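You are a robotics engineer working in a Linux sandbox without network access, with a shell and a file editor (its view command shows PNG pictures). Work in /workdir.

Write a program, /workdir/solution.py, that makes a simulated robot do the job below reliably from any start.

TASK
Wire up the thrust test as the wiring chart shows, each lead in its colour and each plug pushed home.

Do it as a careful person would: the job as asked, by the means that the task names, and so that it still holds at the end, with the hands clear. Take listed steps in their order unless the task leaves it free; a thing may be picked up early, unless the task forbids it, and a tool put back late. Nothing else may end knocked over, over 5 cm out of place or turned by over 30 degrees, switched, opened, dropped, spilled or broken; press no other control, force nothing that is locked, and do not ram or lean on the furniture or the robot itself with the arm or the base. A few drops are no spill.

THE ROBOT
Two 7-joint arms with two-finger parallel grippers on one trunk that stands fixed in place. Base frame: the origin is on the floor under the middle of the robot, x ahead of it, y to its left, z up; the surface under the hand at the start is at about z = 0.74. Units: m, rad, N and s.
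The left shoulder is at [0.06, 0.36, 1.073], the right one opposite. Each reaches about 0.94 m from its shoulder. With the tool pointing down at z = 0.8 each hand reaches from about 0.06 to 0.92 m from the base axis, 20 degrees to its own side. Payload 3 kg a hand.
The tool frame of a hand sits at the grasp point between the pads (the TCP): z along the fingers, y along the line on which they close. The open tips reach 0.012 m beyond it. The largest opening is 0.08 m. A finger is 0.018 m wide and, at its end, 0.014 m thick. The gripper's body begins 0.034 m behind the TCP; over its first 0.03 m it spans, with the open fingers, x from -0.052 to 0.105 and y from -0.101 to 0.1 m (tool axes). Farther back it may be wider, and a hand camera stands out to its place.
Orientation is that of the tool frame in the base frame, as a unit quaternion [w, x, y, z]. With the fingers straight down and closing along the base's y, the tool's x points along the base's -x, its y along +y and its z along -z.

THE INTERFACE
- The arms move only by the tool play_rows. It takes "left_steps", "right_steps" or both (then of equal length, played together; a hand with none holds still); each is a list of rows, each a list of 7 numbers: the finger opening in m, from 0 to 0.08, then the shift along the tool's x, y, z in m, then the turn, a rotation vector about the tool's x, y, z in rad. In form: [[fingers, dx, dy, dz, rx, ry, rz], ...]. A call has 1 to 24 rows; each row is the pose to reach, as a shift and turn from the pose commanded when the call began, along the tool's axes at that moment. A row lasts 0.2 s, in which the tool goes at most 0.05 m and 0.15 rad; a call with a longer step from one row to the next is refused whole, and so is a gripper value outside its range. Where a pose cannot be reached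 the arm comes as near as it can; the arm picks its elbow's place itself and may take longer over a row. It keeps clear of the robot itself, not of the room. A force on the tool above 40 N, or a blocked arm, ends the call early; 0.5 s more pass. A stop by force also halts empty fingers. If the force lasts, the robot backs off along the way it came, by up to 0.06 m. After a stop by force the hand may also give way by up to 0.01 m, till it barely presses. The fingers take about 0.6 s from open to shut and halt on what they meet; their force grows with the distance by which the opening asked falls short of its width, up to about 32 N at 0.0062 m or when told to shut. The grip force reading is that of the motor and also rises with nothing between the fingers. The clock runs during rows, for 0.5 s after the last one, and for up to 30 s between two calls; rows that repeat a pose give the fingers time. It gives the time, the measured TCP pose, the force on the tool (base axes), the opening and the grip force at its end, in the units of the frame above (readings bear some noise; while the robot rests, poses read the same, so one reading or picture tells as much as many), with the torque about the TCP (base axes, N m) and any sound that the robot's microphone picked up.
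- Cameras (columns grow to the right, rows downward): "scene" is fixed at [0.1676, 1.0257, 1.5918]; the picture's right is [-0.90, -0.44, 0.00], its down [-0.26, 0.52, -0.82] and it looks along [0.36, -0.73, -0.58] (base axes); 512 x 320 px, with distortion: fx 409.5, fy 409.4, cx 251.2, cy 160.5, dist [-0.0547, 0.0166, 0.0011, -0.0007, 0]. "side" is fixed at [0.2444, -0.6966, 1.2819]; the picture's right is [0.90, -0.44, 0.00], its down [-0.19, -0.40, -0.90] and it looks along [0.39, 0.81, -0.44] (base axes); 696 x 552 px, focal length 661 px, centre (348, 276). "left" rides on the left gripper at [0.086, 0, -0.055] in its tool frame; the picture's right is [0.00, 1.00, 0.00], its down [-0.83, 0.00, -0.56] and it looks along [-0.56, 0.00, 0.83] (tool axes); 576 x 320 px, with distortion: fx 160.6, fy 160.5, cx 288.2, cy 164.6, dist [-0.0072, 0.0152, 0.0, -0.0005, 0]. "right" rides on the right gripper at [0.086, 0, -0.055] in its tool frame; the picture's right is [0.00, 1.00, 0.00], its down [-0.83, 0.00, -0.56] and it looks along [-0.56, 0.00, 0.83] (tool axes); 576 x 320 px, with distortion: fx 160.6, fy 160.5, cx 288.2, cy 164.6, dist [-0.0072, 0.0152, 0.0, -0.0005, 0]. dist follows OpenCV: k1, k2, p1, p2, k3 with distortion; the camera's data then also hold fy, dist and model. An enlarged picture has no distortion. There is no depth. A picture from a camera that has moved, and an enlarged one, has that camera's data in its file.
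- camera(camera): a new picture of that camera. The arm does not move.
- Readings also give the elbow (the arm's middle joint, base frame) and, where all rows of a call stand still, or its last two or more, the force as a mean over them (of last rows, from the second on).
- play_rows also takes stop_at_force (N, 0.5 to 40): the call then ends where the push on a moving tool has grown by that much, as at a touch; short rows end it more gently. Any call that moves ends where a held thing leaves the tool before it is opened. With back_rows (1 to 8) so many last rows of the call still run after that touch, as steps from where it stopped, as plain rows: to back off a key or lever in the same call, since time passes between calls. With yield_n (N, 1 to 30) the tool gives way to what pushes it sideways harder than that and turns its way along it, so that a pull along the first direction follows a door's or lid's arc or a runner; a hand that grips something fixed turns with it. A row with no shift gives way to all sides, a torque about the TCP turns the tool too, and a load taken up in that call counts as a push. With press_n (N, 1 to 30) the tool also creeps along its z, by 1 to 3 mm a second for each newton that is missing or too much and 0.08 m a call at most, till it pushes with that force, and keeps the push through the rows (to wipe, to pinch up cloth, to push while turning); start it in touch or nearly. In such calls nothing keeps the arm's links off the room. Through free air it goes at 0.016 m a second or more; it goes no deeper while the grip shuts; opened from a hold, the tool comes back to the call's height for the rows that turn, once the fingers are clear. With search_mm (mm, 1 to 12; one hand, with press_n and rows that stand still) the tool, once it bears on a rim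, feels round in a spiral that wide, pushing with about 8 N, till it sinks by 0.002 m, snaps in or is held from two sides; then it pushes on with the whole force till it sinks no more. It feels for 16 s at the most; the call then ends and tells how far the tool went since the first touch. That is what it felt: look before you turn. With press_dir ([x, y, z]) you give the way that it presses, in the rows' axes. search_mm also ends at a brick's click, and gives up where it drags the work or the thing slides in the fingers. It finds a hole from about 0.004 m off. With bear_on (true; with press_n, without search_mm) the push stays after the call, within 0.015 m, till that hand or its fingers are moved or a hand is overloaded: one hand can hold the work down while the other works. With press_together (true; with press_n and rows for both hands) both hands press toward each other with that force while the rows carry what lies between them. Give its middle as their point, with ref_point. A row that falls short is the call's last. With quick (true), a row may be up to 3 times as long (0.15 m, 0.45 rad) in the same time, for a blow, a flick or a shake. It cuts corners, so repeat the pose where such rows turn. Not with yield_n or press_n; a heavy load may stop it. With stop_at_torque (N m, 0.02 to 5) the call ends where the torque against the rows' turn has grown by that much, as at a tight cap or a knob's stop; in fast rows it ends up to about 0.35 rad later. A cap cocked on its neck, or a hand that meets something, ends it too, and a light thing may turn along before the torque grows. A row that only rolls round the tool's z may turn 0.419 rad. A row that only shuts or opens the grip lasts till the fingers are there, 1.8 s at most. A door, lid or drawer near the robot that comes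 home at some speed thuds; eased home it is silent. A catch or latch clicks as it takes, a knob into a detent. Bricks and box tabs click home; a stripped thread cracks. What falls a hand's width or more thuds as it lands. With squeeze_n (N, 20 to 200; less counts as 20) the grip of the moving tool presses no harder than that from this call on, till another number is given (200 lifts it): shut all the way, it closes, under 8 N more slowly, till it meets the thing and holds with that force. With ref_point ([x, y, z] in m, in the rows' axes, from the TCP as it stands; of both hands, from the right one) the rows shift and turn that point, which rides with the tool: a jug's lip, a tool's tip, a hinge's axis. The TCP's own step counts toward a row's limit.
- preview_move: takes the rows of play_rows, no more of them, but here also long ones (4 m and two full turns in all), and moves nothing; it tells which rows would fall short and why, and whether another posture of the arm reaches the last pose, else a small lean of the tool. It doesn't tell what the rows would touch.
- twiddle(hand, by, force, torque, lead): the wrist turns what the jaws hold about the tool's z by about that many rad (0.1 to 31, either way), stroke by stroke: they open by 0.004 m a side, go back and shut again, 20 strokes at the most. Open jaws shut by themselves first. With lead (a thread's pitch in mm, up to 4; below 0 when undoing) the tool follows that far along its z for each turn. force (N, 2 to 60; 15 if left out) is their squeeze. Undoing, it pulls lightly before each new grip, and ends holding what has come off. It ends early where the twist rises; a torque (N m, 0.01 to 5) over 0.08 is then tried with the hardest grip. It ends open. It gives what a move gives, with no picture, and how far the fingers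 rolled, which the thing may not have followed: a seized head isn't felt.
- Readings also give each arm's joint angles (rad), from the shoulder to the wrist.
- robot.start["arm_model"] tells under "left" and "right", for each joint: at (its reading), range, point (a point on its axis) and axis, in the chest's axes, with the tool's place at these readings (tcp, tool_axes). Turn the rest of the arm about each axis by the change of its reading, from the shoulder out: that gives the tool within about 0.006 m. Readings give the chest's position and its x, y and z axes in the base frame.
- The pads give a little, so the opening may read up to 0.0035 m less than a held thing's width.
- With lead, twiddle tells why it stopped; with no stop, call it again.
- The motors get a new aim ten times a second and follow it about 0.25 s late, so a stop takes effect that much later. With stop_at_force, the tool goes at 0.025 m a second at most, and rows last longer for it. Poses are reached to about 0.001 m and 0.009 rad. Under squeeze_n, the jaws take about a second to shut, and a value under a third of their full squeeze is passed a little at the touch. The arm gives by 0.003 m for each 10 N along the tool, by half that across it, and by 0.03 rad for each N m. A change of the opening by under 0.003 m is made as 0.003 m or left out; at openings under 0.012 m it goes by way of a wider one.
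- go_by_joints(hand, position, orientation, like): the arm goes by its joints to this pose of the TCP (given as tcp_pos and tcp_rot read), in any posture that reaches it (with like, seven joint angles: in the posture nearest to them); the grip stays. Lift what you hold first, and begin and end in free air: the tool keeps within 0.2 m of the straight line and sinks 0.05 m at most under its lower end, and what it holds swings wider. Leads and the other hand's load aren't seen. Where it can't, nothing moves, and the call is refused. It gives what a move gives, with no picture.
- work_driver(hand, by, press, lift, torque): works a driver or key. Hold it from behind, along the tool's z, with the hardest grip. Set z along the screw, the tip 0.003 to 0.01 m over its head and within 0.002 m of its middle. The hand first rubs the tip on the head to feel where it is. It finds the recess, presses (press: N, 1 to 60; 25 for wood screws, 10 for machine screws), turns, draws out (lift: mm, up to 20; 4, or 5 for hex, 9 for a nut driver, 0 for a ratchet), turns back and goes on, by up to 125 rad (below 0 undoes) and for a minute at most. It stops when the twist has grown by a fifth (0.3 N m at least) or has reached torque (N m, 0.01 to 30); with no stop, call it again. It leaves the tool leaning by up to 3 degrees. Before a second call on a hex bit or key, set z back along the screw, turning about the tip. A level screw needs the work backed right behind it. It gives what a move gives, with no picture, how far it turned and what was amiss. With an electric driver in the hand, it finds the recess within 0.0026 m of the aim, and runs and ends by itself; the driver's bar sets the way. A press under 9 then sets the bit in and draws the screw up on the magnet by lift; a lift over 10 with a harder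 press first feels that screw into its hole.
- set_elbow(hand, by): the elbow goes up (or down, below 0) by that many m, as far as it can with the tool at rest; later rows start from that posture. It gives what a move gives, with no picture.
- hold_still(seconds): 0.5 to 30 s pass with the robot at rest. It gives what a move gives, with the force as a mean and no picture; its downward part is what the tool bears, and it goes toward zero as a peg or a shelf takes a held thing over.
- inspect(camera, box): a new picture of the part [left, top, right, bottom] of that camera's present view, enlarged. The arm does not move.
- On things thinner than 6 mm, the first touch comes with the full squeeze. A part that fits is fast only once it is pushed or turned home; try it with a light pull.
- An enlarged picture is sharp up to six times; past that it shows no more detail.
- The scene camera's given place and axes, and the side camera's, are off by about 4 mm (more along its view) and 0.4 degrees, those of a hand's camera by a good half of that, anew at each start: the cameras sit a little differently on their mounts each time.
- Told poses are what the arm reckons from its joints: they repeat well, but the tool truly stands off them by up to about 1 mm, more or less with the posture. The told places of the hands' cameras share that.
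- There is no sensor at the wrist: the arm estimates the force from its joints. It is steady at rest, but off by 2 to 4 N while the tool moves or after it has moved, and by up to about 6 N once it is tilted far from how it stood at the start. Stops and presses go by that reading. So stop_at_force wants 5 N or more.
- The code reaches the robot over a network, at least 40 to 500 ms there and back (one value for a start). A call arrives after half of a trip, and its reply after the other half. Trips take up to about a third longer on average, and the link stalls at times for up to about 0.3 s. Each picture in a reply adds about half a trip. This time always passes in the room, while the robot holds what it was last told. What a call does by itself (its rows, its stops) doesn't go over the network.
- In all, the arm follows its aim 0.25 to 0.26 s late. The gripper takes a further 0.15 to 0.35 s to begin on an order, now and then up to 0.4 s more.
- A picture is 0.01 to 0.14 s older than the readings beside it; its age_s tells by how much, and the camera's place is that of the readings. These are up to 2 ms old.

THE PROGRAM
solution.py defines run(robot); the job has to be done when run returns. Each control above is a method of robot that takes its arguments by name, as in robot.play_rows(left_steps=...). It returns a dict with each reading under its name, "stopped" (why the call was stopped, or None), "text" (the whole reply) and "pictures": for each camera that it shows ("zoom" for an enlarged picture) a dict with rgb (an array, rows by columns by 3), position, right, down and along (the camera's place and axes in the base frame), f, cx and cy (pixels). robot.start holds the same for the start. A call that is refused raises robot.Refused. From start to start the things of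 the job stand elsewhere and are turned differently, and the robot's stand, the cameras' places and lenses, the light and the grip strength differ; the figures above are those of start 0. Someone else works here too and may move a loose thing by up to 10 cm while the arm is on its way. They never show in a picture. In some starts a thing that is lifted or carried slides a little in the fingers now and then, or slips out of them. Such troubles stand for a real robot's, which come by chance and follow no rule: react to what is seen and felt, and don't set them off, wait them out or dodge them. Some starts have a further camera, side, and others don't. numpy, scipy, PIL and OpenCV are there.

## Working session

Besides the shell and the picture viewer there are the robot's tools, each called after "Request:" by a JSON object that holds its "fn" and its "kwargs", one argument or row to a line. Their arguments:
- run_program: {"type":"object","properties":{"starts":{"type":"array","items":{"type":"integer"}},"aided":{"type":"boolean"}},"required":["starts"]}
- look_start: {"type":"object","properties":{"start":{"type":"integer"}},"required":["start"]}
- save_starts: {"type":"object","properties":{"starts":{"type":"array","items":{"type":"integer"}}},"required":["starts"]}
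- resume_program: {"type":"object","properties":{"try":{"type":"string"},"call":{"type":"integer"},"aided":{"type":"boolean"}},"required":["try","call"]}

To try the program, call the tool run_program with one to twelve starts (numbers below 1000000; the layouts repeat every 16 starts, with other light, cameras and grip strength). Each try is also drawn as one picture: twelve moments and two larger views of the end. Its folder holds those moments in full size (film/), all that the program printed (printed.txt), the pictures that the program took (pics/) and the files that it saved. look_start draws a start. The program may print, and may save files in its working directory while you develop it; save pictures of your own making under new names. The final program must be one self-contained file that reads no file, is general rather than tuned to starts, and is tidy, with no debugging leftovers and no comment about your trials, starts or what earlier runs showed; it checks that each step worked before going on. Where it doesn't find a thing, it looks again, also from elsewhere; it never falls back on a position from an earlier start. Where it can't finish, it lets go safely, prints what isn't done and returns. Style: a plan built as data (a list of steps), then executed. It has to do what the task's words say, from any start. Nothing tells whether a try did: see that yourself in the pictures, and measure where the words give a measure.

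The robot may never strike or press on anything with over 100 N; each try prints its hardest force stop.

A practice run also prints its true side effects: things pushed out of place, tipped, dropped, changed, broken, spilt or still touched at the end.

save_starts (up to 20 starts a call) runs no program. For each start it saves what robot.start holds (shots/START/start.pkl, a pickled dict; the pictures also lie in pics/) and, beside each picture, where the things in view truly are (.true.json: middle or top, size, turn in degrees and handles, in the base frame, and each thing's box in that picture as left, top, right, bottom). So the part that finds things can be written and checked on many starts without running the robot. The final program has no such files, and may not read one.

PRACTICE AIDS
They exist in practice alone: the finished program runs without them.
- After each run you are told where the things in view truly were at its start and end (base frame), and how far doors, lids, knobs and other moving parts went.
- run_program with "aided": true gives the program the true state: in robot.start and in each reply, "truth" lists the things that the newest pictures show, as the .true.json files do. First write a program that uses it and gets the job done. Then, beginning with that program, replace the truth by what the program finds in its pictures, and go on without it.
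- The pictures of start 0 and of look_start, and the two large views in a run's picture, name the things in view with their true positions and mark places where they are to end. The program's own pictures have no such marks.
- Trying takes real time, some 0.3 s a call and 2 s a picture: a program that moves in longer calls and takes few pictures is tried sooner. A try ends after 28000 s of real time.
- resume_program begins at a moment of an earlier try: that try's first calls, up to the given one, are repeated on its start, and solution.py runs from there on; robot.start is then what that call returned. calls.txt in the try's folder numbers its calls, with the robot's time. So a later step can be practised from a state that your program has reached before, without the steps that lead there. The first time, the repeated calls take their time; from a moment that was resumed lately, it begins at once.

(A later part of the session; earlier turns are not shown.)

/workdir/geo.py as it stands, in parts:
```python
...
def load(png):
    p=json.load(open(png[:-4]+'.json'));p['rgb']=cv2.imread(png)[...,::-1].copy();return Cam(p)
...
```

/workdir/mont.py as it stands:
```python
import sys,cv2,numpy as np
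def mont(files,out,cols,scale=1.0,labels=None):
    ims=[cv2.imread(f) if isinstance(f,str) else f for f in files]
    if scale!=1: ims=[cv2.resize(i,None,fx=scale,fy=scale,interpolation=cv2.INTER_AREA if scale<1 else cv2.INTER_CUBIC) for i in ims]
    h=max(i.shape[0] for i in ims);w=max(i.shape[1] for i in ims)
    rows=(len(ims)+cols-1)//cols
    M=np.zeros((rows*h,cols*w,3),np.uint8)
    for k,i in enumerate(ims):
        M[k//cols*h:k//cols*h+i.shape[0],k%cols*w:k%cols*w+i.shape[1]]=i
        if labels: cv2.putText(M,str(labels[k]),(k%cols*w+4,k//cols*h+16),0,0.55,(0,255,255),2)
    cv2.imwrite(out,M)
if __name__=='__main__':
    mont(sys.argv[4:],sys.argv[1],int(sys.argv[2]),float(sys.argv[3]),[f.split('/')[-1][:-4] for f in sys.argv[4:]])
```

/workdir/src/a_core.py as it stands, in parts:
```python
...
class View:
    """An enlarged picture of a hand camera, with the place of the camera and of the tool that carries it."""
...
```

```bash
cd /workdir && cat > t51.py <<'E'
from dev import *
d,a,b=sys.argv[1],int(sys.argv[2]),int(sys.argv[3])
log,calls,_=pickle.load(open('runs/'+d+'/log.pkl','rb'))
ev=[(c['n'],c) for c in calls]+[(l['n'],l) for l in log]
for n,e in sorted(ev,key=lambda x:x[0]):
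    if a<=n<=b:
        if 'pic' in e: v=View(e['pic'],np.zeros(3));print(n,'look',v.tool_pos.round(4),Rotation.from_matrix(v.tool_rot).as_euler('ZYX',degrees=True).round(2))
        else:
            side=e['args'].get('hand') or ('left' if 'left_steps' in e['args'] else 'right')
            w,x,y,z=e['reply'][side+'_tcp_rot']
            print(n,e['name'],np.round(e['args'].get(side+'_steps',[[0]])[-1],4),e['args'].get('position'),'->',e['reply'][side+'_tcp_pos'],Rotation.from_quat([x,y,z,w]).as_euler('ZYX',degrees=True).round(2))
E
python3 t51.py 020_start58 186 192; python3 t51.py 020_start58 583 589;  python3 t51.py 020_start68 215 222
```

```text
186 go_by_joints [0] [0.5445787194495866, -0.24146705151635306, 0.9299999999999999] -> [0.5447, -0.2415, 0.9301] [ 161.     -0.21 -179.85]
187 play_rows [ 0.012  -0.      0.0001  0.0445 -0.0026 -0.0036 -0.0014] None -> [0.5448, -0.2418, 0.8855] [161.     0.19 179.74]
188 look [ 0.5435 -0.2412  0.8835] [161.     0.15 179.77]
189 play_rows [ 0.012  -0.001  -0.      0.0329  0.0041  0.0026 -0.0014] None -> [0.5463, -0.242, 0.8524] [ 161.47    0.04 -179.77]
190 look [ 0.5438 -0.2412  0.8506] [ 161.54    0.05 -179.8 ]
191 play_rows [ 0.012  -0.0002  0.0014  0.05   -0.0034  0.0009  0.0152] None -> [0.5465, -0.2405, 0.8026] [160.66   0.07 179.75]
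192 play_rows [0.012 0.    0.    0.045 0.    0.    0.   ] None -> [0.5466, -0.2405, 0.7574] [160.66   0.07 179.75]
583 go_by_joints [0] [0.5744677820163616, -0.09565062879890467, 0.9299999999999999] -> [0.5749, -0.0959, 0.9298] [ 123.54    0.05 -179.9 ]
584 play_rows [ 0.02    0.0005 -0.0001  0.0442 -0.0018  0.0009 -0.0042] None -> [0.5736, -0.0953, 0.8859] [124.05  -0.15 179.95]
585 look [ 0.573  -0.0942  0.884 ] [124.12  -0.21 179.95]
586 play_rows [ 0.02   -0.0022  0.0004  0.0334  0.0008 -0.0036  0.006 ] None -> [0.5763, -0.0967, 0.8522] [ 123.69    0.05 -179.9 ]
587 look [ 0.5749 -0.0962  0.8503] [ 123.72    0.04 -179.94]
588 play_rows [ 0.02    0.0018  0.001   0.0497 -0.001   0.0008  0.0028] None -> [0.5759, -0.0948, 0.8031] [123.69   0.1  179.95]
589 play_rows [0.02  0.    0.    0.045 0.    0.    0.   ] None -> [0.5762, -0.095, 0.7581] [123.69   0.1  179.95]
215 go_by_joints [0] [0.6425927534020586, -0.40183132774044295, 0.9299999999999999] -> [0.6423, -0.4019, 0.9297] [ 93.49  -0.16 179.83]
216 play_rows [ 0.02   -0.0001  0.0002  0.0441  0.0029 -0.0027  0.0005] None -> [0.6428, -0.402, 0.8853] [  93.49    0.32 -179.83]
217 look [ 0.6422 -0.4022  0.8845] [  93.43    0.35 -179.83]
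218 play_rows [ 0.02    0.0005  0.0005  0.0339 -0.003   0.0061 -0.0004] None -> [0.6431, -0.4015, 0.8523] [ 93.49  -0.07 179.75]
219 look [ 0.6422 -0.4018  0.851 ] [ 93.42   0.   179.81]
220 play_rows [ 0.02    0.0009  0.0013  0.0504  0.0034 -0.      0.0275] None -> [0.6448, -0.4009, 0.8014] [  91.94   -0.41 -179.76]
221 play_rows [0.02  0.    0.    0.045 0.    0.    0.   ] None -> [0.6447, -0.4, 0.7562] [  91.94   -0.41 -179.76]
222 play_rows [0. 0. 0. 0. 0. 0. 0.] None -> [0.6447, -0.4, 0.7564] [  91.94   -0.41 -179.76]
```

```bash
cd /workdir && ls && wc -l src/*.py && cat src/a_core.py
```

```text
__pycache__
ba.py
ba2.py
base.py
build.sh
dev.py
devrun.py
e1.py
e2.py
e3.py
e4.py
e5.py
e6.py
ed.py
exp1.py
exp2.py
exp3.py
exp4.py
exp5.py
exp6.py
exp7.py
fing.py
geo.py
last.sh
merge.py
mont.py
o1.txt
o2.txt
p1.pkl
p2.pkl
pale.pkl
pics
replay.py
runs
shots
sol_v5.py
solution.py
spy.py
src
src_v1
src_v2
src_v3
src_v4
src_v5
start0
t1.py
t10.py
t11.py
t12.py
t13.py
t14.py
t15.py
t16.py
t17.py
t18.py
t19.py
t2.py
t20.py
t21.py
t22.py
t23.py
t24.py
t25.py
t26.py
t27.py
t28.py
t29.py
t3.py
t30.py
t31.py
t32.py
t33.py
t34.py
t35.py
t36.py
t37.py
t38.py
t39.py
t4.py
t40.py
t41.py
t42.py
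t43.py
t44.py
t45.py
t46.py
t47.py
t48.py
t49.py
t5.py
t50.py
t51.py
t6.py
t7.py
t8.py
t9.py
v
  236 src/a_core.py
  206 src/b_panel.py
  399 src/c_leads.py
   48 src/d_bench.py
  860 src/e_job.py
 1749 total
"""Wires up the thrust test: reads the chart, then plugs in every lead with the hands' cameras as guide."""
from dataclasses import dataclass
from itertools import product

import cv2
import numpy as np
from scipy import ndimage
from scipy.optimize import least_squares, linear_sum_assignment
from scipy.spatial.transform import Rotation

X, Y, Z = np.eye(3)
TABLE = 0.74

# The hand camera in the tool frame: its place, and its right, down and along axes as rows.
CAMERA_AT = np.array([0.086, 0.0, -0.055])
CAMERA_AXES = Rotation.from_matrix([[0, 1, 0], [-0.8271, 0, -0.5621], [-0.5621, 0, 0.8271]]).as_matrix()
OPEN = 0.08
FREE_HEIGHT = TABLE + 0.19


class Setback(Exception):
    """A step did not work; it may be tried again."""


def unit(v):
    return np.asarray(v, float) / max(np.linalg.norm(v), 1e-12)


def wrap(degrees):
    return (degrees + 180) % 360 - 180


def heading(v):
    return float(np.degrees(np.arctan2(v[1], v[0])))


def direction(yaw, rise=0.0):
    a, b = np.broadcast_arrays(np.radians(yaw), np.radians(rise))
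    return np.stack([np.cos(a) * np.cos(b), np.sin(a) * np.cos(b), np.sin(b)], -1)


def attitude(yaw, lean):
    """Tool axes with the fingers leaning `lean` degrees from straight down toward `yaw`, the camera behind."""
    return Rotation.from_euler("ZY", [yaw, -lean], degrees=True).as_matrix() @ np.diag([-1.0, 1.0, -1.0])


def sample(image, uv):
    """Interpolated picture values at the pixel places uv (..., 2)."""
    uv = np.asarray(uv, np.float32)
    flat = uv.reshape(-1, 2)
    padded = np.zeros((-(-len(flat) // 1024) * 1024, 2), np.float32)
    padded[:len(flat)] = flat
    out = cv2.remap(image, padded.reshape(-1, 1024, 2), None, cv2.INTER_LINEAR, borderMode=cv2.BORDER_REPLICATE)
    return out.reshape(-1, *image.shape[2:])[:len(flat)].reshape(uv.shape[:-1] + image.shape[2:])


class View:
    """An enlarged picture of a hand camera, with the place of the camera and of the tool that carries it."""

    def __init__(self, picture, mount_error):
        self.rgb = np.asarray(picture["rgb"], np.float32)
        self.axes = Rotation.from_matrix([picture["right"], picture["down"], picture["along"]]).as_matrix()
        self.f = picture["f"]
        self.centre = np.array([picture["cx"], picture["cy"]])
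        self.size = np.array(self.rgb.shape[1::-1])
        self.tool_rot = self.axes.T @ CAMERA_AXES
        self.tool_pos = np.asarray(picture["position"]) - self.tool_rot @ CAMERA_AT
        self.pos = self.tool_pos + self.tool_rot @ (CAMERA_AT + mount_error)

    def project(self, points):
        local = (points - self.pos) @ self.axes.T
        return self.centre + self.f * local[..., :2] / np.maximum(local[..., 2:], 1e-4)

    def contains(self, uv, margin=1.0):
        return np.all((uv >= margin) & (uv <= self.size - 1 - margin), axis=-1)

    def ray(self, uv):
        xy = (np.asarray(uv) - self.centre) / self.f
        return np.concatenate([xy, np.ones(xy.shape[:-1] + (1,))], -1) @ self.axes

    def on_plane(self, uv, point, normal):
        ray = self.ray(uv)
        return self.pos + ray * (((point - self.pos) @ normal) / (ray @ normal))[..., None]

    def rectify(self, origin, per_column, per_row, columns, rows):
        """The picture as it lies on a plane, and where on that plane it shows anything."""
        u, v = np.meshgrid(np.arange(columns), np.arange(rows))
        uv = self.project(origin + u[..., None] * per_column + v[..., None] * per_row)
        return sample(self.rgb, uv), self.contains(uv)


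class Arm:
    """The joints of one arm: which poses it reaches with its elbow up, and with what angles."""

    def __init__(self, start, side):
        model = start["arm_model"][side]
        self.sign = 1 if side == "left" else -1
        chest, origin = np.array(start["chest axes"]), np.array(start["chest position"])
        self.rest, self.limits = np.array(model["at"]), np.array(model["range"]).T + [[0.06], [-0.06]]
        self.points, self.axes = np.array(model["point"]) @ chest + origin, np.array(model["axis"]) @ chest
        self.tcp, self.rot = np.array(model["tcp"]) @ chest + origin, (np.array(model["tool_axes"]) @ chest).T
        self.limits[0, 3] = 0.55

    def pose(self, joints):
        """The tool's place and axes, and how they follow each joint."""
        turns = Rotation.from_rotvec(self.axes * (joints - self.rest)[:, None]).as_matrix()
        rot, shift, points, axes = np.eye(3), np.zeros(3), [], []
        for point, axis, turn in zip(self.points, self.axes, turns):
            points.append(rot @ point + shift)
            axes.append(rot @ axis)
            rot = rot @ turn
            shift = points[-1] - rot @ point
        pos = rot @ self.tcp + shift
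        return pos, rot @ self.rot, np.hstack([np.cross(axes, pos - points), 0.3 * np.array(axes)]).T

    def yaw(self, rot):
        """The heading of an attitude, counted within the range that this wrist turns through."""
        return wrap(heading(rot[:, 1]) - 90 + 60 * self.sign) - 60 * self.sign

    def solve(self, pos, rot):
        """Joint angles for a pose, or None where it is out of reach."""
        joints = self.rest.copy()
        joints[6] += np.radians(self.yaw(rot) - self.yaw(self.rot)) * self.axes[6, 2]
        for _ in range(40):
            at, axes, follows = self.pose(joints)
            error = np.r_[pos - at, 0.3 * Rotation.from_matrix(rot @ axes.T).as_rotvec()]
            if np.linalg.norm(error) < 0.0005:
                return joints
            follows = np.delete(follows, 2, 1)
            change = np.linalg.solve(follows.T @ follows + 1e-4 * np.eye(6), follows.T @ error)
            change *= min(1.0, 0.4 / np.abs(change).max())
            joints = np.clip(joints + np.insert(change, 2, -joints[2]), *self.limits)
        return None


class Hand:
    """One arm, moved to poses given in the base frame."""

    def __init__(self, robot, side):
        self.robot, self.side = robot, side
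        self.arm = Arm(robot.start, side)
        self.lens = robot.start["pictures"][side]
        self.mount_error, self.white = np.zeros(3), np.zeros(3)
        self.opening, self.clicked = OPEN, False
        self.read(robot.start)
        self.pos, self.rot = self.told_pos, self.told_rot

    def read(self, reply):
        w, x, y, z = reply[self.side + "_tcp_rot"]
        self.told_rot = Rotation.from_quat([x, y, z, w]).as_matrix()
        self.told_pos = np.array(reply[self.side + "_tcp_pos"])
        self.force = np.array(reply[self.side + "_ft_force"])
        self.width = reply[self.side + "_grip_width"]
        self.stopped = reply["stopped"]
        self.clicked |= "snap" in str(reply.get("heard"))

    def rows(self, poses):
        return [[float(v) for v in (self.opening, *self.rot.T @ (pos - self.pos),
                                    *Rotation.from_matrix(self.rot.T @ rot).as_rotvec())] for pos, rot in poses]

    def play(self, poses, **options):
        """Plays the poses as rows. True if the hand got to the last one."""
        for first in range(0, len(poses), 18):
            part = poses[first:first + 18]
            self.read(self.robot.play_rows(**{self.side + "_steps": self.rows(part)}, **options))
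            self.pos, self.rot = part[-1]
            off = Rotation.from_matrix(self.rot.T @ self.told_rot).magnitude()
            if self.stopped or np.linalg.norm(self.told_pos - self.pos) > 0.004 or off > 0.03:
                self.pos, self.rot = self.told_pos, self.told_rot
                return False
        return True

    def path(self, waypoints, step):
        """Poses along straight lines through the waypoints (place, attitude or None)."""
        poses, pos, rot = [], self.pos, self.rot
        for to_pos, to_rot in waypoints:
            to_pos, to_rot = np.asarray(to_pos, float), rot if to_rot is None else to_rot
            yaw, to_yaw = self.arm.yaw(rot), self.arm.yaw(to_rot)
            spin = Rotation.from_euler("z", to_yaw - yaw, degrees=True)
            rest = Rotation.from_matrix((spin.as_matrix() @ rot).T @ to_rot).as_rotvec()
            angle = np.radians(abs(to_yaw - yaw)) + np.linalg.norm(rest)
            count = int(max(1, np.ceil(np.linalg.norm(to_pos - pos) / step), np.ceil(angle / 0.14)))
            for share in np.arange(1, count + 1) / count:
                turn = Rotation.from_euler("z", (to_yaw - yaw) * share, degrees=True).as_matrix()
                poses.append((pos + (to_pos - pos) * share,
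                              turn @ rot @ Rotation.from_rotvec(rest * share).as_matrix()))
            pos, rot = to_pos, to_rot
        return poses

    def go(self, *waypoints, step=0.045, **options):
        return self.play(self.path(waypoints, step), **options)

    def shift(self, by, **options):
        return self.go((self.pos + by, None), **options)

    def reaches(self, pos, rot):
        return self.arm.solve(pos, rot) is not None

    def rise(self):
        """Straight up to where nothing on the bench is in the way."""
        if self.pos[2] < FREE_HEIGHT - 0.005:
            self.shift(Z * (FREE_HEIGHT - self.pos[2]))

    def travel(self, pos, rot):
        """Through the free air to a pose there, arriving with the elbow up."""
        self.rise()
        joints = self.arm.solve(pos, rot)
        if joints is not None:
            x, y, z, w = Rotation.from_matrix(rot).as_quat()
            try:
                self.read(self.robot.go_by_joints(hand=self.side, position=pos.tolist(), orientation=[w, x, y, z],
                                                  like=joints.tolist()))
                self.pos, self.rot = self.told_pos, self.told_rot
                if np.linalg.norm(self.pos - pos) < 0.005:
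                    return True
            except self.robot.Refused:
                pass
        return self.go((pos, rot))

    def set_fingers(self, opening, **options):
        self.opening = opening
        self.play([(self.pos, self.rot)] * 6, **options)

    def look(self, point, zoom):
        """An enlarged picture around a point. It also tells where the tool stands."""
        local = CAMERA_AXES @ (self.rot.T @ (np.asarray(point) - self.pos) - CAMERA_AT - self.mount_error)
        size = np.array(self.lens["rgb"].shape[1::-1])
        middle = self.lens["f"] * local[:2] / max(local[2], 1e-3) + [self.lens["cx"], self.lens["cy"]]
        half = size / zoom / 2
        middle = np.clip(middle, half, size - half)
        box = [int(round(v)) for v in (*(middle - half), *(middle + half))]
        view = View(self.robot.inspect(camera=self.side, box=box)["pictures"]["zoom"], self.mount_error)
        self.pos, self.rot = view.tool_pos, view.tool_rot
        return view
```

```bash
cd /workdir && sed -n 1,420p src/e_job.py
```

```text
# ---------------------------------------------------------------- taking hold

LEAN, LEAST_LEAN = 22, 18
PLUG_OPENING, CABLE_OPENING = 0.023, 0.015
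STAGING_GAP, LANE = 0.16, 0.11
CLEAR_GAP = 0.085  # From this far out, a held plug's pin rises past the plugs in the sockets.
CARRY_HEIGHT = TABLE + 0.105
CABLE_LENGTHS = SHORTEST_CABLE, LONGEST_CABLE = 0.27, 0.37


@dataclass
class Grip:
    """A way to take a lead, `behind` a plug's shoulder: leaning to plug it in, or upright to move it."""
    hand: Hand
    point: np.ndarray
    forward: float
    yaw: float
    lean: float
    behind: float

    @classmethod
    def of_plug(cls, hand, plug, turn, lean, behind):
        forward = heading(plug.axis)
        return cls(hand, plug.behind(behind), forward, forward + turn, lean, behind)

    @property
    def on_plug(self):
        return self.behind < BODY

    @property
    def skew(self):
        """The angle between the pads and the lead."""
        return wrap(2 * (self.yaw - self.forward)) / 2

    @property
    def opening(self):
        if self.behind < 0:
            return 0.012
        if not self.on_plug:
            return CABLE_OPENING + 0.00025 * abs(self.skew)
        return PLUG_OPENING if self.lean else 0.02

    @property
    def widths(self):
        """Between which widths the fingers stop if they hold what they should."""
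        if self.on_plug:
            return 0.0095 if self.lean else 0.0015, 0.0138
        return -1.0 if self.lean else 0.0006, 0.009 if self.behind < BODY + 2 * SLEEVE else 0.0048

    @property
    def tip_height(self):
        """Upright fingers still hold a plug when they stay above the cables that lie flat beside it."""
        if not self.on_plug:
            return 0.0
        return 0.0006 if self.lean else 0.0036

    @property
    def rot(self):
        return attitude(self.yaw, self.lean)

    @property
    def pos(self):
        lean = np.radians(self.lean)
        lowest = TABLE + 0.012 * np.cos(lean) + 0.009 * np.sin(abs(lean)) + self.tip_height
        z = max(lowest, self.point[2] + 0.005)
        return np.r_[self.point[:2], z] - direction(self.yaw) * (z - self.point[2]) * np.tan(lean)

    def moved(self, point, turn):
        """The same hold, brought to another point on the table and turned."""
        return Grip(self.hand, np.r_[point[:2], TABLE], self.forward + turn, self.yaw + turn, self.lean, self.behind)

    def clutter(self, survey, kind):
        """The area in square millimetres that other things take where the fingers, and a plug, need room."""
        half = self.opening / 2 + 0.0155
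        along, aside = np.mgrid[-0.012:0.017:0.0015, -half:half:0.0015]
        pads = self.forward + self.skew
        offsets = along[..., None] * direction(pads) + aside[..., None] * direction(pads + 90)
        points = self.point + offsets
        ahead, off = offsets @ direction(self.forward), np.abs(offsets @ direction(self.forward + 90))
        own = off < (0.011 if self.on_plug else 0.007)
        own_pin = (off < 0.0045) & (ahead > self.behind - 0.003)
        needed = (along < 0.012) | (own & (self.lean > 0))
        flat = 0.1 if self.tip_height > CABLE_RADIUS else 1.0
        taken = [(survey.read(survey.maps[other], points) > 0.45) * ~(own & (other in shades_of(kind)))
                 * np.maximum(survey.read(survey.tall[other], points), flat) for other in KINDS]
        return float(np.sum(np.max(taken + [survey.read(survey.pins, points)], 0)[needed & ~own_pin])) * 1.5 ** 2


@dataclass
class End:
    """A loose end of a lead: its plug, seen or guessed, and the cable behind it."""
    plug: Plug
    cable: np.ndarray
    seen: bool = True

    def grips(self, hand, index, skews=(0,)):
        """Upright holds on a point of the cable, from either side."""
        near = self.cable[index - 2:index + 3]
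        forward = heading(near[0] - near[-1])
        grips = [Grip(hand, near.mean(0), forward, forward + turn + skew, 0, BODY + SLEEVE + index * STRIDE)
                 for turn in (0, 180) for skew in skews]
        return sorted(grips, key=lambda grip: abs(wrap(grip.yaw + 30 * hand.arm.sign)))

    def crosses(self, other):
        """Whether the two legs of a lead cross before they meet in its bend."""
        return np.linalg.norm(self.cable[:30, None, :2] - other.cable[:30, :2], axis=-1).min() < 0.005

    def overlaid(self, survey, kind):
        """At how many points another lead lies across this end."""
        others = np.max([survey.maps[other] for other in KINDS if other not in shades_of(kind)], 0)
        return np.sum(survey.read(cv2.dilate(others, disc(1)), np.r_[self.plug.back, self.cable[:45]]) > 0.6)

    def clearance(self, survey, kind):
        """A map of the distance to the nearest thing on the table other than this end."""
        own = np.zeros(survey.shape, np.uint8)
        line = np.r_[[self.plug.behind(-PIN)], self.cable[:25]]
        cv2.polylines(own, [np.int32(survey.cells(line))], False, 1, int(0.018 / survey.RES))
        taken = np.any([(survey.maps[other] > 0.45) & ~((own > 0) & (other in shades_of(kind))) for other in KINDS], 0)
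        return ndimage.distance_transform_edt(~taken) * survey.RES


def spread(places, least):
    """Places on a line, moved apart as little as will leave them `least` from each other."""
    order = np.argsort(places)
    places = np.array(places, float)
    for _ in range(50):
        for low, high in zip(order, order[1:]):
            places[[low, high]] += max(0.0, least - places[high] + places[low]) * np.array([-0.5, 0.5])
    return places


# ---------------------------------------------------------------- the job

STARTED, CLICKED, HOME = range(3)


class Job:
    """The steps of the wiring, and what they have found out."""

    def __init__(self, robot):
        self.left, self.right = self.hands = [Hand(robot, "left"), Hand(robot, "right")]
        self.parked = set()
        self.attempt = 0
        self.bench, self.chart, self.aims = None, None, {hand: {} for hand in self.hands}
        self.last_seen, self.lanes, self.lengths, self.white_above = {}, {}, {}, {}
        self.plugged, self.verified = {}, set()
        self.missed_at, self.laid_at, self.untangled = [], [], []
        self.held = None

    # ---- moving and looking

    @property
    def elsewhere(self):
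        """How far to the side a step looks from when it is tried again."""
        return (0.0, 0.03, -0.03, 0.06, -0.06)[self.attempt % 5]

    def park(self, hand):
        if hand not in self.parked:
            hand.travel(np.array([0.42, 0.5 * hand.arm.sign, 1.05]), attitude(0, 0))
            self.parked.add(hand)

    def use(self, hand):
        self.park(self.right if hand is self.left else self.left)
        self.parked.discard(hand)
        return hand

    def hands_for(self, point):
        """First the hand that is at work, unless the place lies well on the other one's side."""
        return sorted(self.hands, key=lambda hand: -point[1] * hand.arm.sign - (0 if hand in self.parked else 0.2))

    def sight(self, hand, point, zoom):
        return Sight(hand.look(point, zoom), hand, self.bench)

    def survey(self, hand, centre, height=0.32):
        """Looks at the table around a place from three sides."""
        self.use(hand)
        sights = []
        for back, aside in ((0.12, 0.24), (0.45, 0.0), (0.12, -0.24)):
            rot = attitude(self.bench.yaw, np.degrees(np.arctan(back)) - 19)
            pos = centre + height * (Z - back * self.bench.inward + aside * self.bench.leftward) - rot @ CAMERA_AT
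            if sights:
                hand.go((pos, rot))
            else:
                hand.travel(pos, rot)
            sights.append(self.sight(hand, centre, 1.8))
        survey = Survey(sights, centre, (1.25 * height, 1.5 * height))
        for colour in self.last_seen:
            plugs = self.loose_plugs(survey, colour) if colour in KINDS else []
            if len(plugs) == len(self.open_sockets(colour)) == 2:
                self.last_seen[colour] = (plugs[0].middle + plugs[1].middle) / 2
        return survey

    # ---- getting to know the bench

    def calibrate(self, side):
        hand = self.use(getattr(self, side))
        pos = np.array([0.55, 0.25 * hand.arm.sign + 3 * self.elsewhere, 1.0])
        hand.travel(pos, attitude(0, -10 + 5 * self.attempt))
        hand.mount_error = np.zeros(3)
        view = hand.look(hand.pos, 2.5)
        hand.mount_error = measure_mount(view, hand.width)
        view.pos = view.pos + view.tool_rot @ hand.mount_error
        hand.white = finger_white(view, hand.width)

    def find_instruments(self):
        views = []
        for hand in self.hands:
            pos = np.array([0.55 + self.elsewhere, 0.05 + 0.2 * hand.arm.sign + self.elsewhere, FREE_HEIGHT])
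            self.use(hand).travel(pos, attitude(0, 25))
            views += [hand.look([0.79, pos[1] + aside, TABLE + SOCKET_HEIGHT], 3) for aside in (-0.11, 0.11)]
        self.bench = Bench(*find_socket_row(views))

    def measure_sockets(self, side):
        """Sees from close by, as this arm reckons them, the sockets that it reaches."""
        hand, bench = self.use(getattr(self, side)), self.bench
        rot = attitude(bench.yaw, 25)
        near = [k for k, socket in enumerate(bench.sockets) if socket[1] * hand.arm.sign > -0.07]
        first, last = bench.left(bench.sockets[[near[0], near[-1]]])
        sightings = []
        for count, left in enumerate(np.linspace(first - 0.02, last + 0.02, 6 + self.attempt)):
            pos = bench.place(0.075, left + self.elsewhere / 2, CARRY_HEIGHT)
            if not count:
                hand.travel(np.r_[pos[:2], FREE_HEIGHT], rot)
            hand.go((pos, rot))
            view = hand.look(bench.place(0, left, TABLE + SOCKET_HEIGHT), 2)
            rings = [(k, find_ring(view, socket, bench.yaw)) for k, socket in enumerate(bench.sockets)
                     if abs(bench.left(socket) - left) < 0.11]
            sightings += [(k, view, pixel) for k, pixel in rings if pixel is not None]
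        first = 0
        for _, labels, _ in INSTRUMENTS:
            own = range(first, first + len(labels))
            if any(k in near for k in own):
                places = fit_instrument([(k - first, view, pixel) for k, view, pixel in sightings if k in own],
                                        bench.sockets[own], bench.yaw)
                self.aims[hand].update({k: place for k, place in zip(own, places) if k in near})
                bench.sockets[own] = places
            first += len(labels)

    def study_chart(self):
        hand = self.use(self.hands_for(self.bench.sockets.mean(0))[self.attempt % 2])
        hand.travel(self.bench.place(0.17, self.elsewhere, 1.2 + self.elsewhere), attitude(self.bench.yaw, 45))
        self.chart = read_chart(hand.look(self.bench.place(-0.18, 0, 1.04), 2.3))

    def learn_white(self, hand, values):
        """Sets the line between grey and white for a camera, from the whiteness of three or four plugs."""
        values = np.sort(values)
        if len(values) in (3, 4) and hand not in self.white_above:
            split = 2 if len(values) == 4 else 1 + int(np.argmax(np.diff(values)))
            grey, white = values[:split], values[split:]
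            if white[0] - grey[-1] > 0.07 and white.mean() - grey.mean() > 0.12:
                self.white_above[hand] = (white.mean() + grey.mean()) / 2

    def find_leads(self):
        """Notes where each lead lies, and gives it a lane."""
        bench = self.bench
        seen, pale = {colour: [] for colour in COLOURS}, {hand: [] for hand in self.hands}
        for left in np.array([0.3, 0.1, -0.1, -0.3]) + self.elsewhere:
            hand = self.left if left > (0.0, 0.2, -0.2)[self.attempt % 3] else self.right
            survey = self.survey(hand, bench.place(0.17, left, TABLE))
            for kind in KINDS:
                for plug in self.loose_plugs(survey, kind):
                    if kind != "pale":
                        seen[kind].append(plug.middle)
                    elif not any(plug.overlaps(other) for _, other in pale[hand]):
                        pale[hand].append((survey.whiteness(plug), plug))
        for hand, plugs in pale.items():
            self.learn_white(hand, [value for value, _ in plugs])
            print("   pale", hand.side, np.round([value for value, _ in plugs], 2))  # dev
            for value, plug in plugs if hand in self.white_above else []:
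                seen["white" if value > self.white_above[hand] else "grey"].append(plug.middle)
        if not self.white_above:
            raise Setback("the white and the grey lead were not told apart")
        self.last_seen = {colour: (np.min(middles, 0) + np.max(middles, 0)) / 2
                          for colour, middles in seen.items() if middles}
        self.lanes = dict(zip(self.last_seen, spread([bench.left(place) for place in self.last_seen.values()], LANE)))

    # ---- finding a lead

    def open_sockets(self, colour):
        return [k for k in self.chart[colour] if k not in self.plugged]

    def anchor(self, colour):
        """The lead's one plug that is in already, if there is one."""
        return next((self.bench.seated(k) for k in self.chart[colour] if k in self.plugged), None)

    def has_twin(self, colour):
        """Whether a lead of the same tint still has a loose end."""
        return any(self.open_sockets(other) for other in COLOURS
                   if other != colour and kind_of(other) == kind_of(colour))

    def loose_plugs(self, survey, kind):
        """The plugs that a survey shows on the table before the instruments, but not in a socket."""
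        return [plug for plug in survey.plugs[kind] if abs(self.bench.left(plug.middle)) < 0.54
                and np.linalg.norm(self.bench.sockets - plug.shoulder, axis=1).min() > PIN]

    def ends_in(self, survey, colour, hand):
        """The loose ends of a lead that a survey shows, from left to right."""
        kind = kind_of(colour)
        fixed = [self.bench.seated(k) for k in range(len(SOCKETS))]
        plugs = self.loose_plugs(survey, kind)
        stops = [plug.behind(BODY + SLEEVE) for plug in plugs + fixed]
        ends = [End(plug, survey.trace(kind, plug, stops[:k] + stops[k + 1:])) for k, plug in enumerate(plugs)]
        if self.has_twin(colour):
            sign = 1 if colour == "white" else -1
            margins = [sign * (survey.whiteness(plug) - self.white_above[hand]) for plug in plugs]
            print("   pale", np.round(margins, 2), round(self.white_above[hand], 2))  # dev
            ends = ([end for end, margin in zip(ends, margins) if margin > 0.04]
                    + [end for end, margin in zip(ends, margins) if 0 < margin <= 0.04])
        return sorted(ends[:len(self.open_sockets(colour))], key=lambda end: -self.bench.left(end.plug.middle))

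    def locate(self, colour):
        """A survey with the lead's loose ends near its middle, and those ends; none if they show nowhere."""
        bench = self.bench
        seen = self.last_seen.get(colour, bench.sockets[list(self.chart[colour])].mean(0))
        places = [(bench.gap(seen), bench.left(seen) + self.elsewhere / 2)]
        places += [(gap, bench.left(seen) + aside) for gap in (0.16, 0.32) for aside in (0.15, -0.15, 0.0)]
        places += [(0.2, left) for left in (0.36, 0.12, -0.12, -0.36)]
        for count in range(len(places)):
            gap, left = places.pop(0)
            centre = bench.place(max(gap + 0.04, 0.16), np.clip(left, -0.45, 0.45), TABLE)
            hand = next(hand for hand in self.hands_for(centre)
                        if hand in self.white_above or not self.has_twin(colour))
            survey = self.survey(hand, centre)
            ends = self.ends_in(survey, colour, hand)
            if ends:
                middle = self.last_seen[colour] = np.mean([end.plug.middle for end in ends], 0)
                off = max(abs(bench.left(middle) - left), 1.5 * (bench.gap(middle) - bench.gap(centre)))
                if (len(ends) == len(self.open_sockets(colour)) or count) and (off < 0.12 or count > 2):
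                    if len(ends) == 2 and np.linalg.norm(ends[0].cable[-1] - ends[1].cable[0]) < 0.012:
                        self.lengths.setdefault(colour, np.clip(STRIDE * len(ends[0].cable), *CABLE_LENGTHS))
                    return survey, ends
                places.insert(0, (bench.gap(middle), bench.left(middle)))
        return None, []

    def follow(self, colour):
        """The same for a plug that lies hidden: it is where the cable from the lead's seated plug ends."""
        bench, anchor = self.bench, self.anchor(colour)
        if anchor:
            centre = bench.place(0.16, bench.left(anchor.shoulder) + 2 * self.elsewhere, TABLE)
            survey = self.survey(self.hands_for(centre)[0], centre)
            cable = survey.trace(kind_of(colour), anchor, [])[::-1]
            if len(cable) > 25:
                plug = Plug(np.r_[cable[0, :2], LYING], direction(heading(cable[0] - cable[4])))
                return survey, End(plug, cable[6:], seen=False)
        raise Setback(f"no loose plug of the {colour} lead was found")

    # ---- taking and laying down

    def fits(self, grip):
        return self.bench.room(grip.pos, grip.rot, grip.opening) > 0.006 and grip.hand.reaches(grip.pos, grip.rot)

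    def misses(self, grip):
        """How often the fingers have failed at this place."""
        return sum(np.linalg.norm((point - grip.point)[:2]) < 0.006 for point in self.missed_at)

    def can_take(self, grip, survey, colour):
        allowed = 25 if grip.on_plug else 8
        return grip.clutter(survey, kind_of(colour)) + 13 * self.misses(grip) <= allowed and self.fits(grip)

    def can_move(self, grip, target):
        """Whether the hand gets from one hold to the other without winding its wrist the long way round."""
        swing = grip.hand.arm.yaw(target.rot) - grip.hand.arm.yaw(grip.rot)
        return abs(swing - (target.yaw - grip.yaw)) < 1 and self.fits(target)

    def look_closely(self, grip, colour, plug):
        """Sees a loose plug once more on the way down to it, and gives the hold and the plug as they are then."""
        hand = grip.hand
        if plug.middle[2] < LYING + 0.005 and abs(plug.pitch) < 14:
            level = direction(heading(plug.axis))
            plug = Plug(np.r_[plug.middle[:2], LYING] + level * BODY / 2, level)
        sights = []
        for up, rot in ((0.13, attitude(grip.yaw, 0)), (0.095, grip.rot)):
            hand.go((grip.pos + Z * up, rot))
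            sights.append(self.sight(hand, plug.middle, 3))
        plug, share = fit_plug(sights, kind_of(colour), plug, (0.005, 0.005, 0.00003, 8, 0.1), 0.005)
        print(f"   close {share:.2f}")  # dev
        if share < 0.3:
            raise Setback(f"the {colour} plug is no longer where it was seen")
        return Grip.of_plug(hand, plug, grip.yaw - grip.forward, grip.lean, grip.behind), plug

    def take(self, grip, colour, plug=None):
        """Closes the fingers on a plug or a cable."""
        hand = self.use(grip.hand)
        self.missed_at.append(grip.point)
        self.verified.clear()
        hand.travel(np.r_[grip.pos[:2], FREE_HEIGHT], attitude(grip.yaw, 0))
        hand.opening, hand.clicked = grip.opening, False
        if plug and grip.on_plug:
            grip, plug = self.look_closely(grip, colour, plug)
        if not hand.go((grip.pos + Z * 0.095, grip.rot), (grip.pos + Z * 0.045, None), step=0.025):
            raise Setback(f"the hand did not get above the {colour} lead")
        hand.go(*[(grip.pos + Z * up, grip.rot) for up in (0.014, 0.009, 0.005, 0.002, 0.0)], stop_at_force=8)
        if hand.told_pos[2] > grip.pos[2] + 0.0035 - grip.tip_height / 2:
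            raise Setback(f"the hand met something on its way down to the {colour} lead")
        hand.set_fingers(0.0, squeeze_n=200 if grip.lean else 20)
        if not grip.widths[0] < hand.width < grip.widths[1]:
            raise Setback(f"the fingers closed to {hand.width * 1000:.1f} mm at the {colour} lead")
        self.missed_at.pop()
        self.held = grip
        return grip, plug

    def carry(self, hand, *waypoints):
        """Moves a held lead; slowly and ready to stop at a tug once there is a plugged lead for it to hang on."""
        return hand.go(*waypoints, **({"stop_at_force": 8} if self.plugged else {"step": 0.02}))

    def let_go(self, hand, opening=PLUG_OPENING):
        """Opens the fingers if they are shut, and wide once they are over the lead, so that it cannot wedge in them."""
        self.held = None
        if not hand.opening:
            hand.set_fingers(opening)
            hand.go((hand.pos + Z * 0.03 - hand.rot[:, 2] * [1, 1, 0] * 0.015, None), step=0.012)
            hand.set_fingers(OPEN)
        hand.rise()
        hand.opening = OPEN

    def lay_down(self, hand):
        """Lets go on the table; of a plug so wide that it has room to spring round."""
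        hand.go((np.r_[hand.pos[:2], TABLE + 0.017], None), stop_at_force=6)
        self.let_go(hand, 0.05 if self.held.on_plug else PLUG_OPENING)
```

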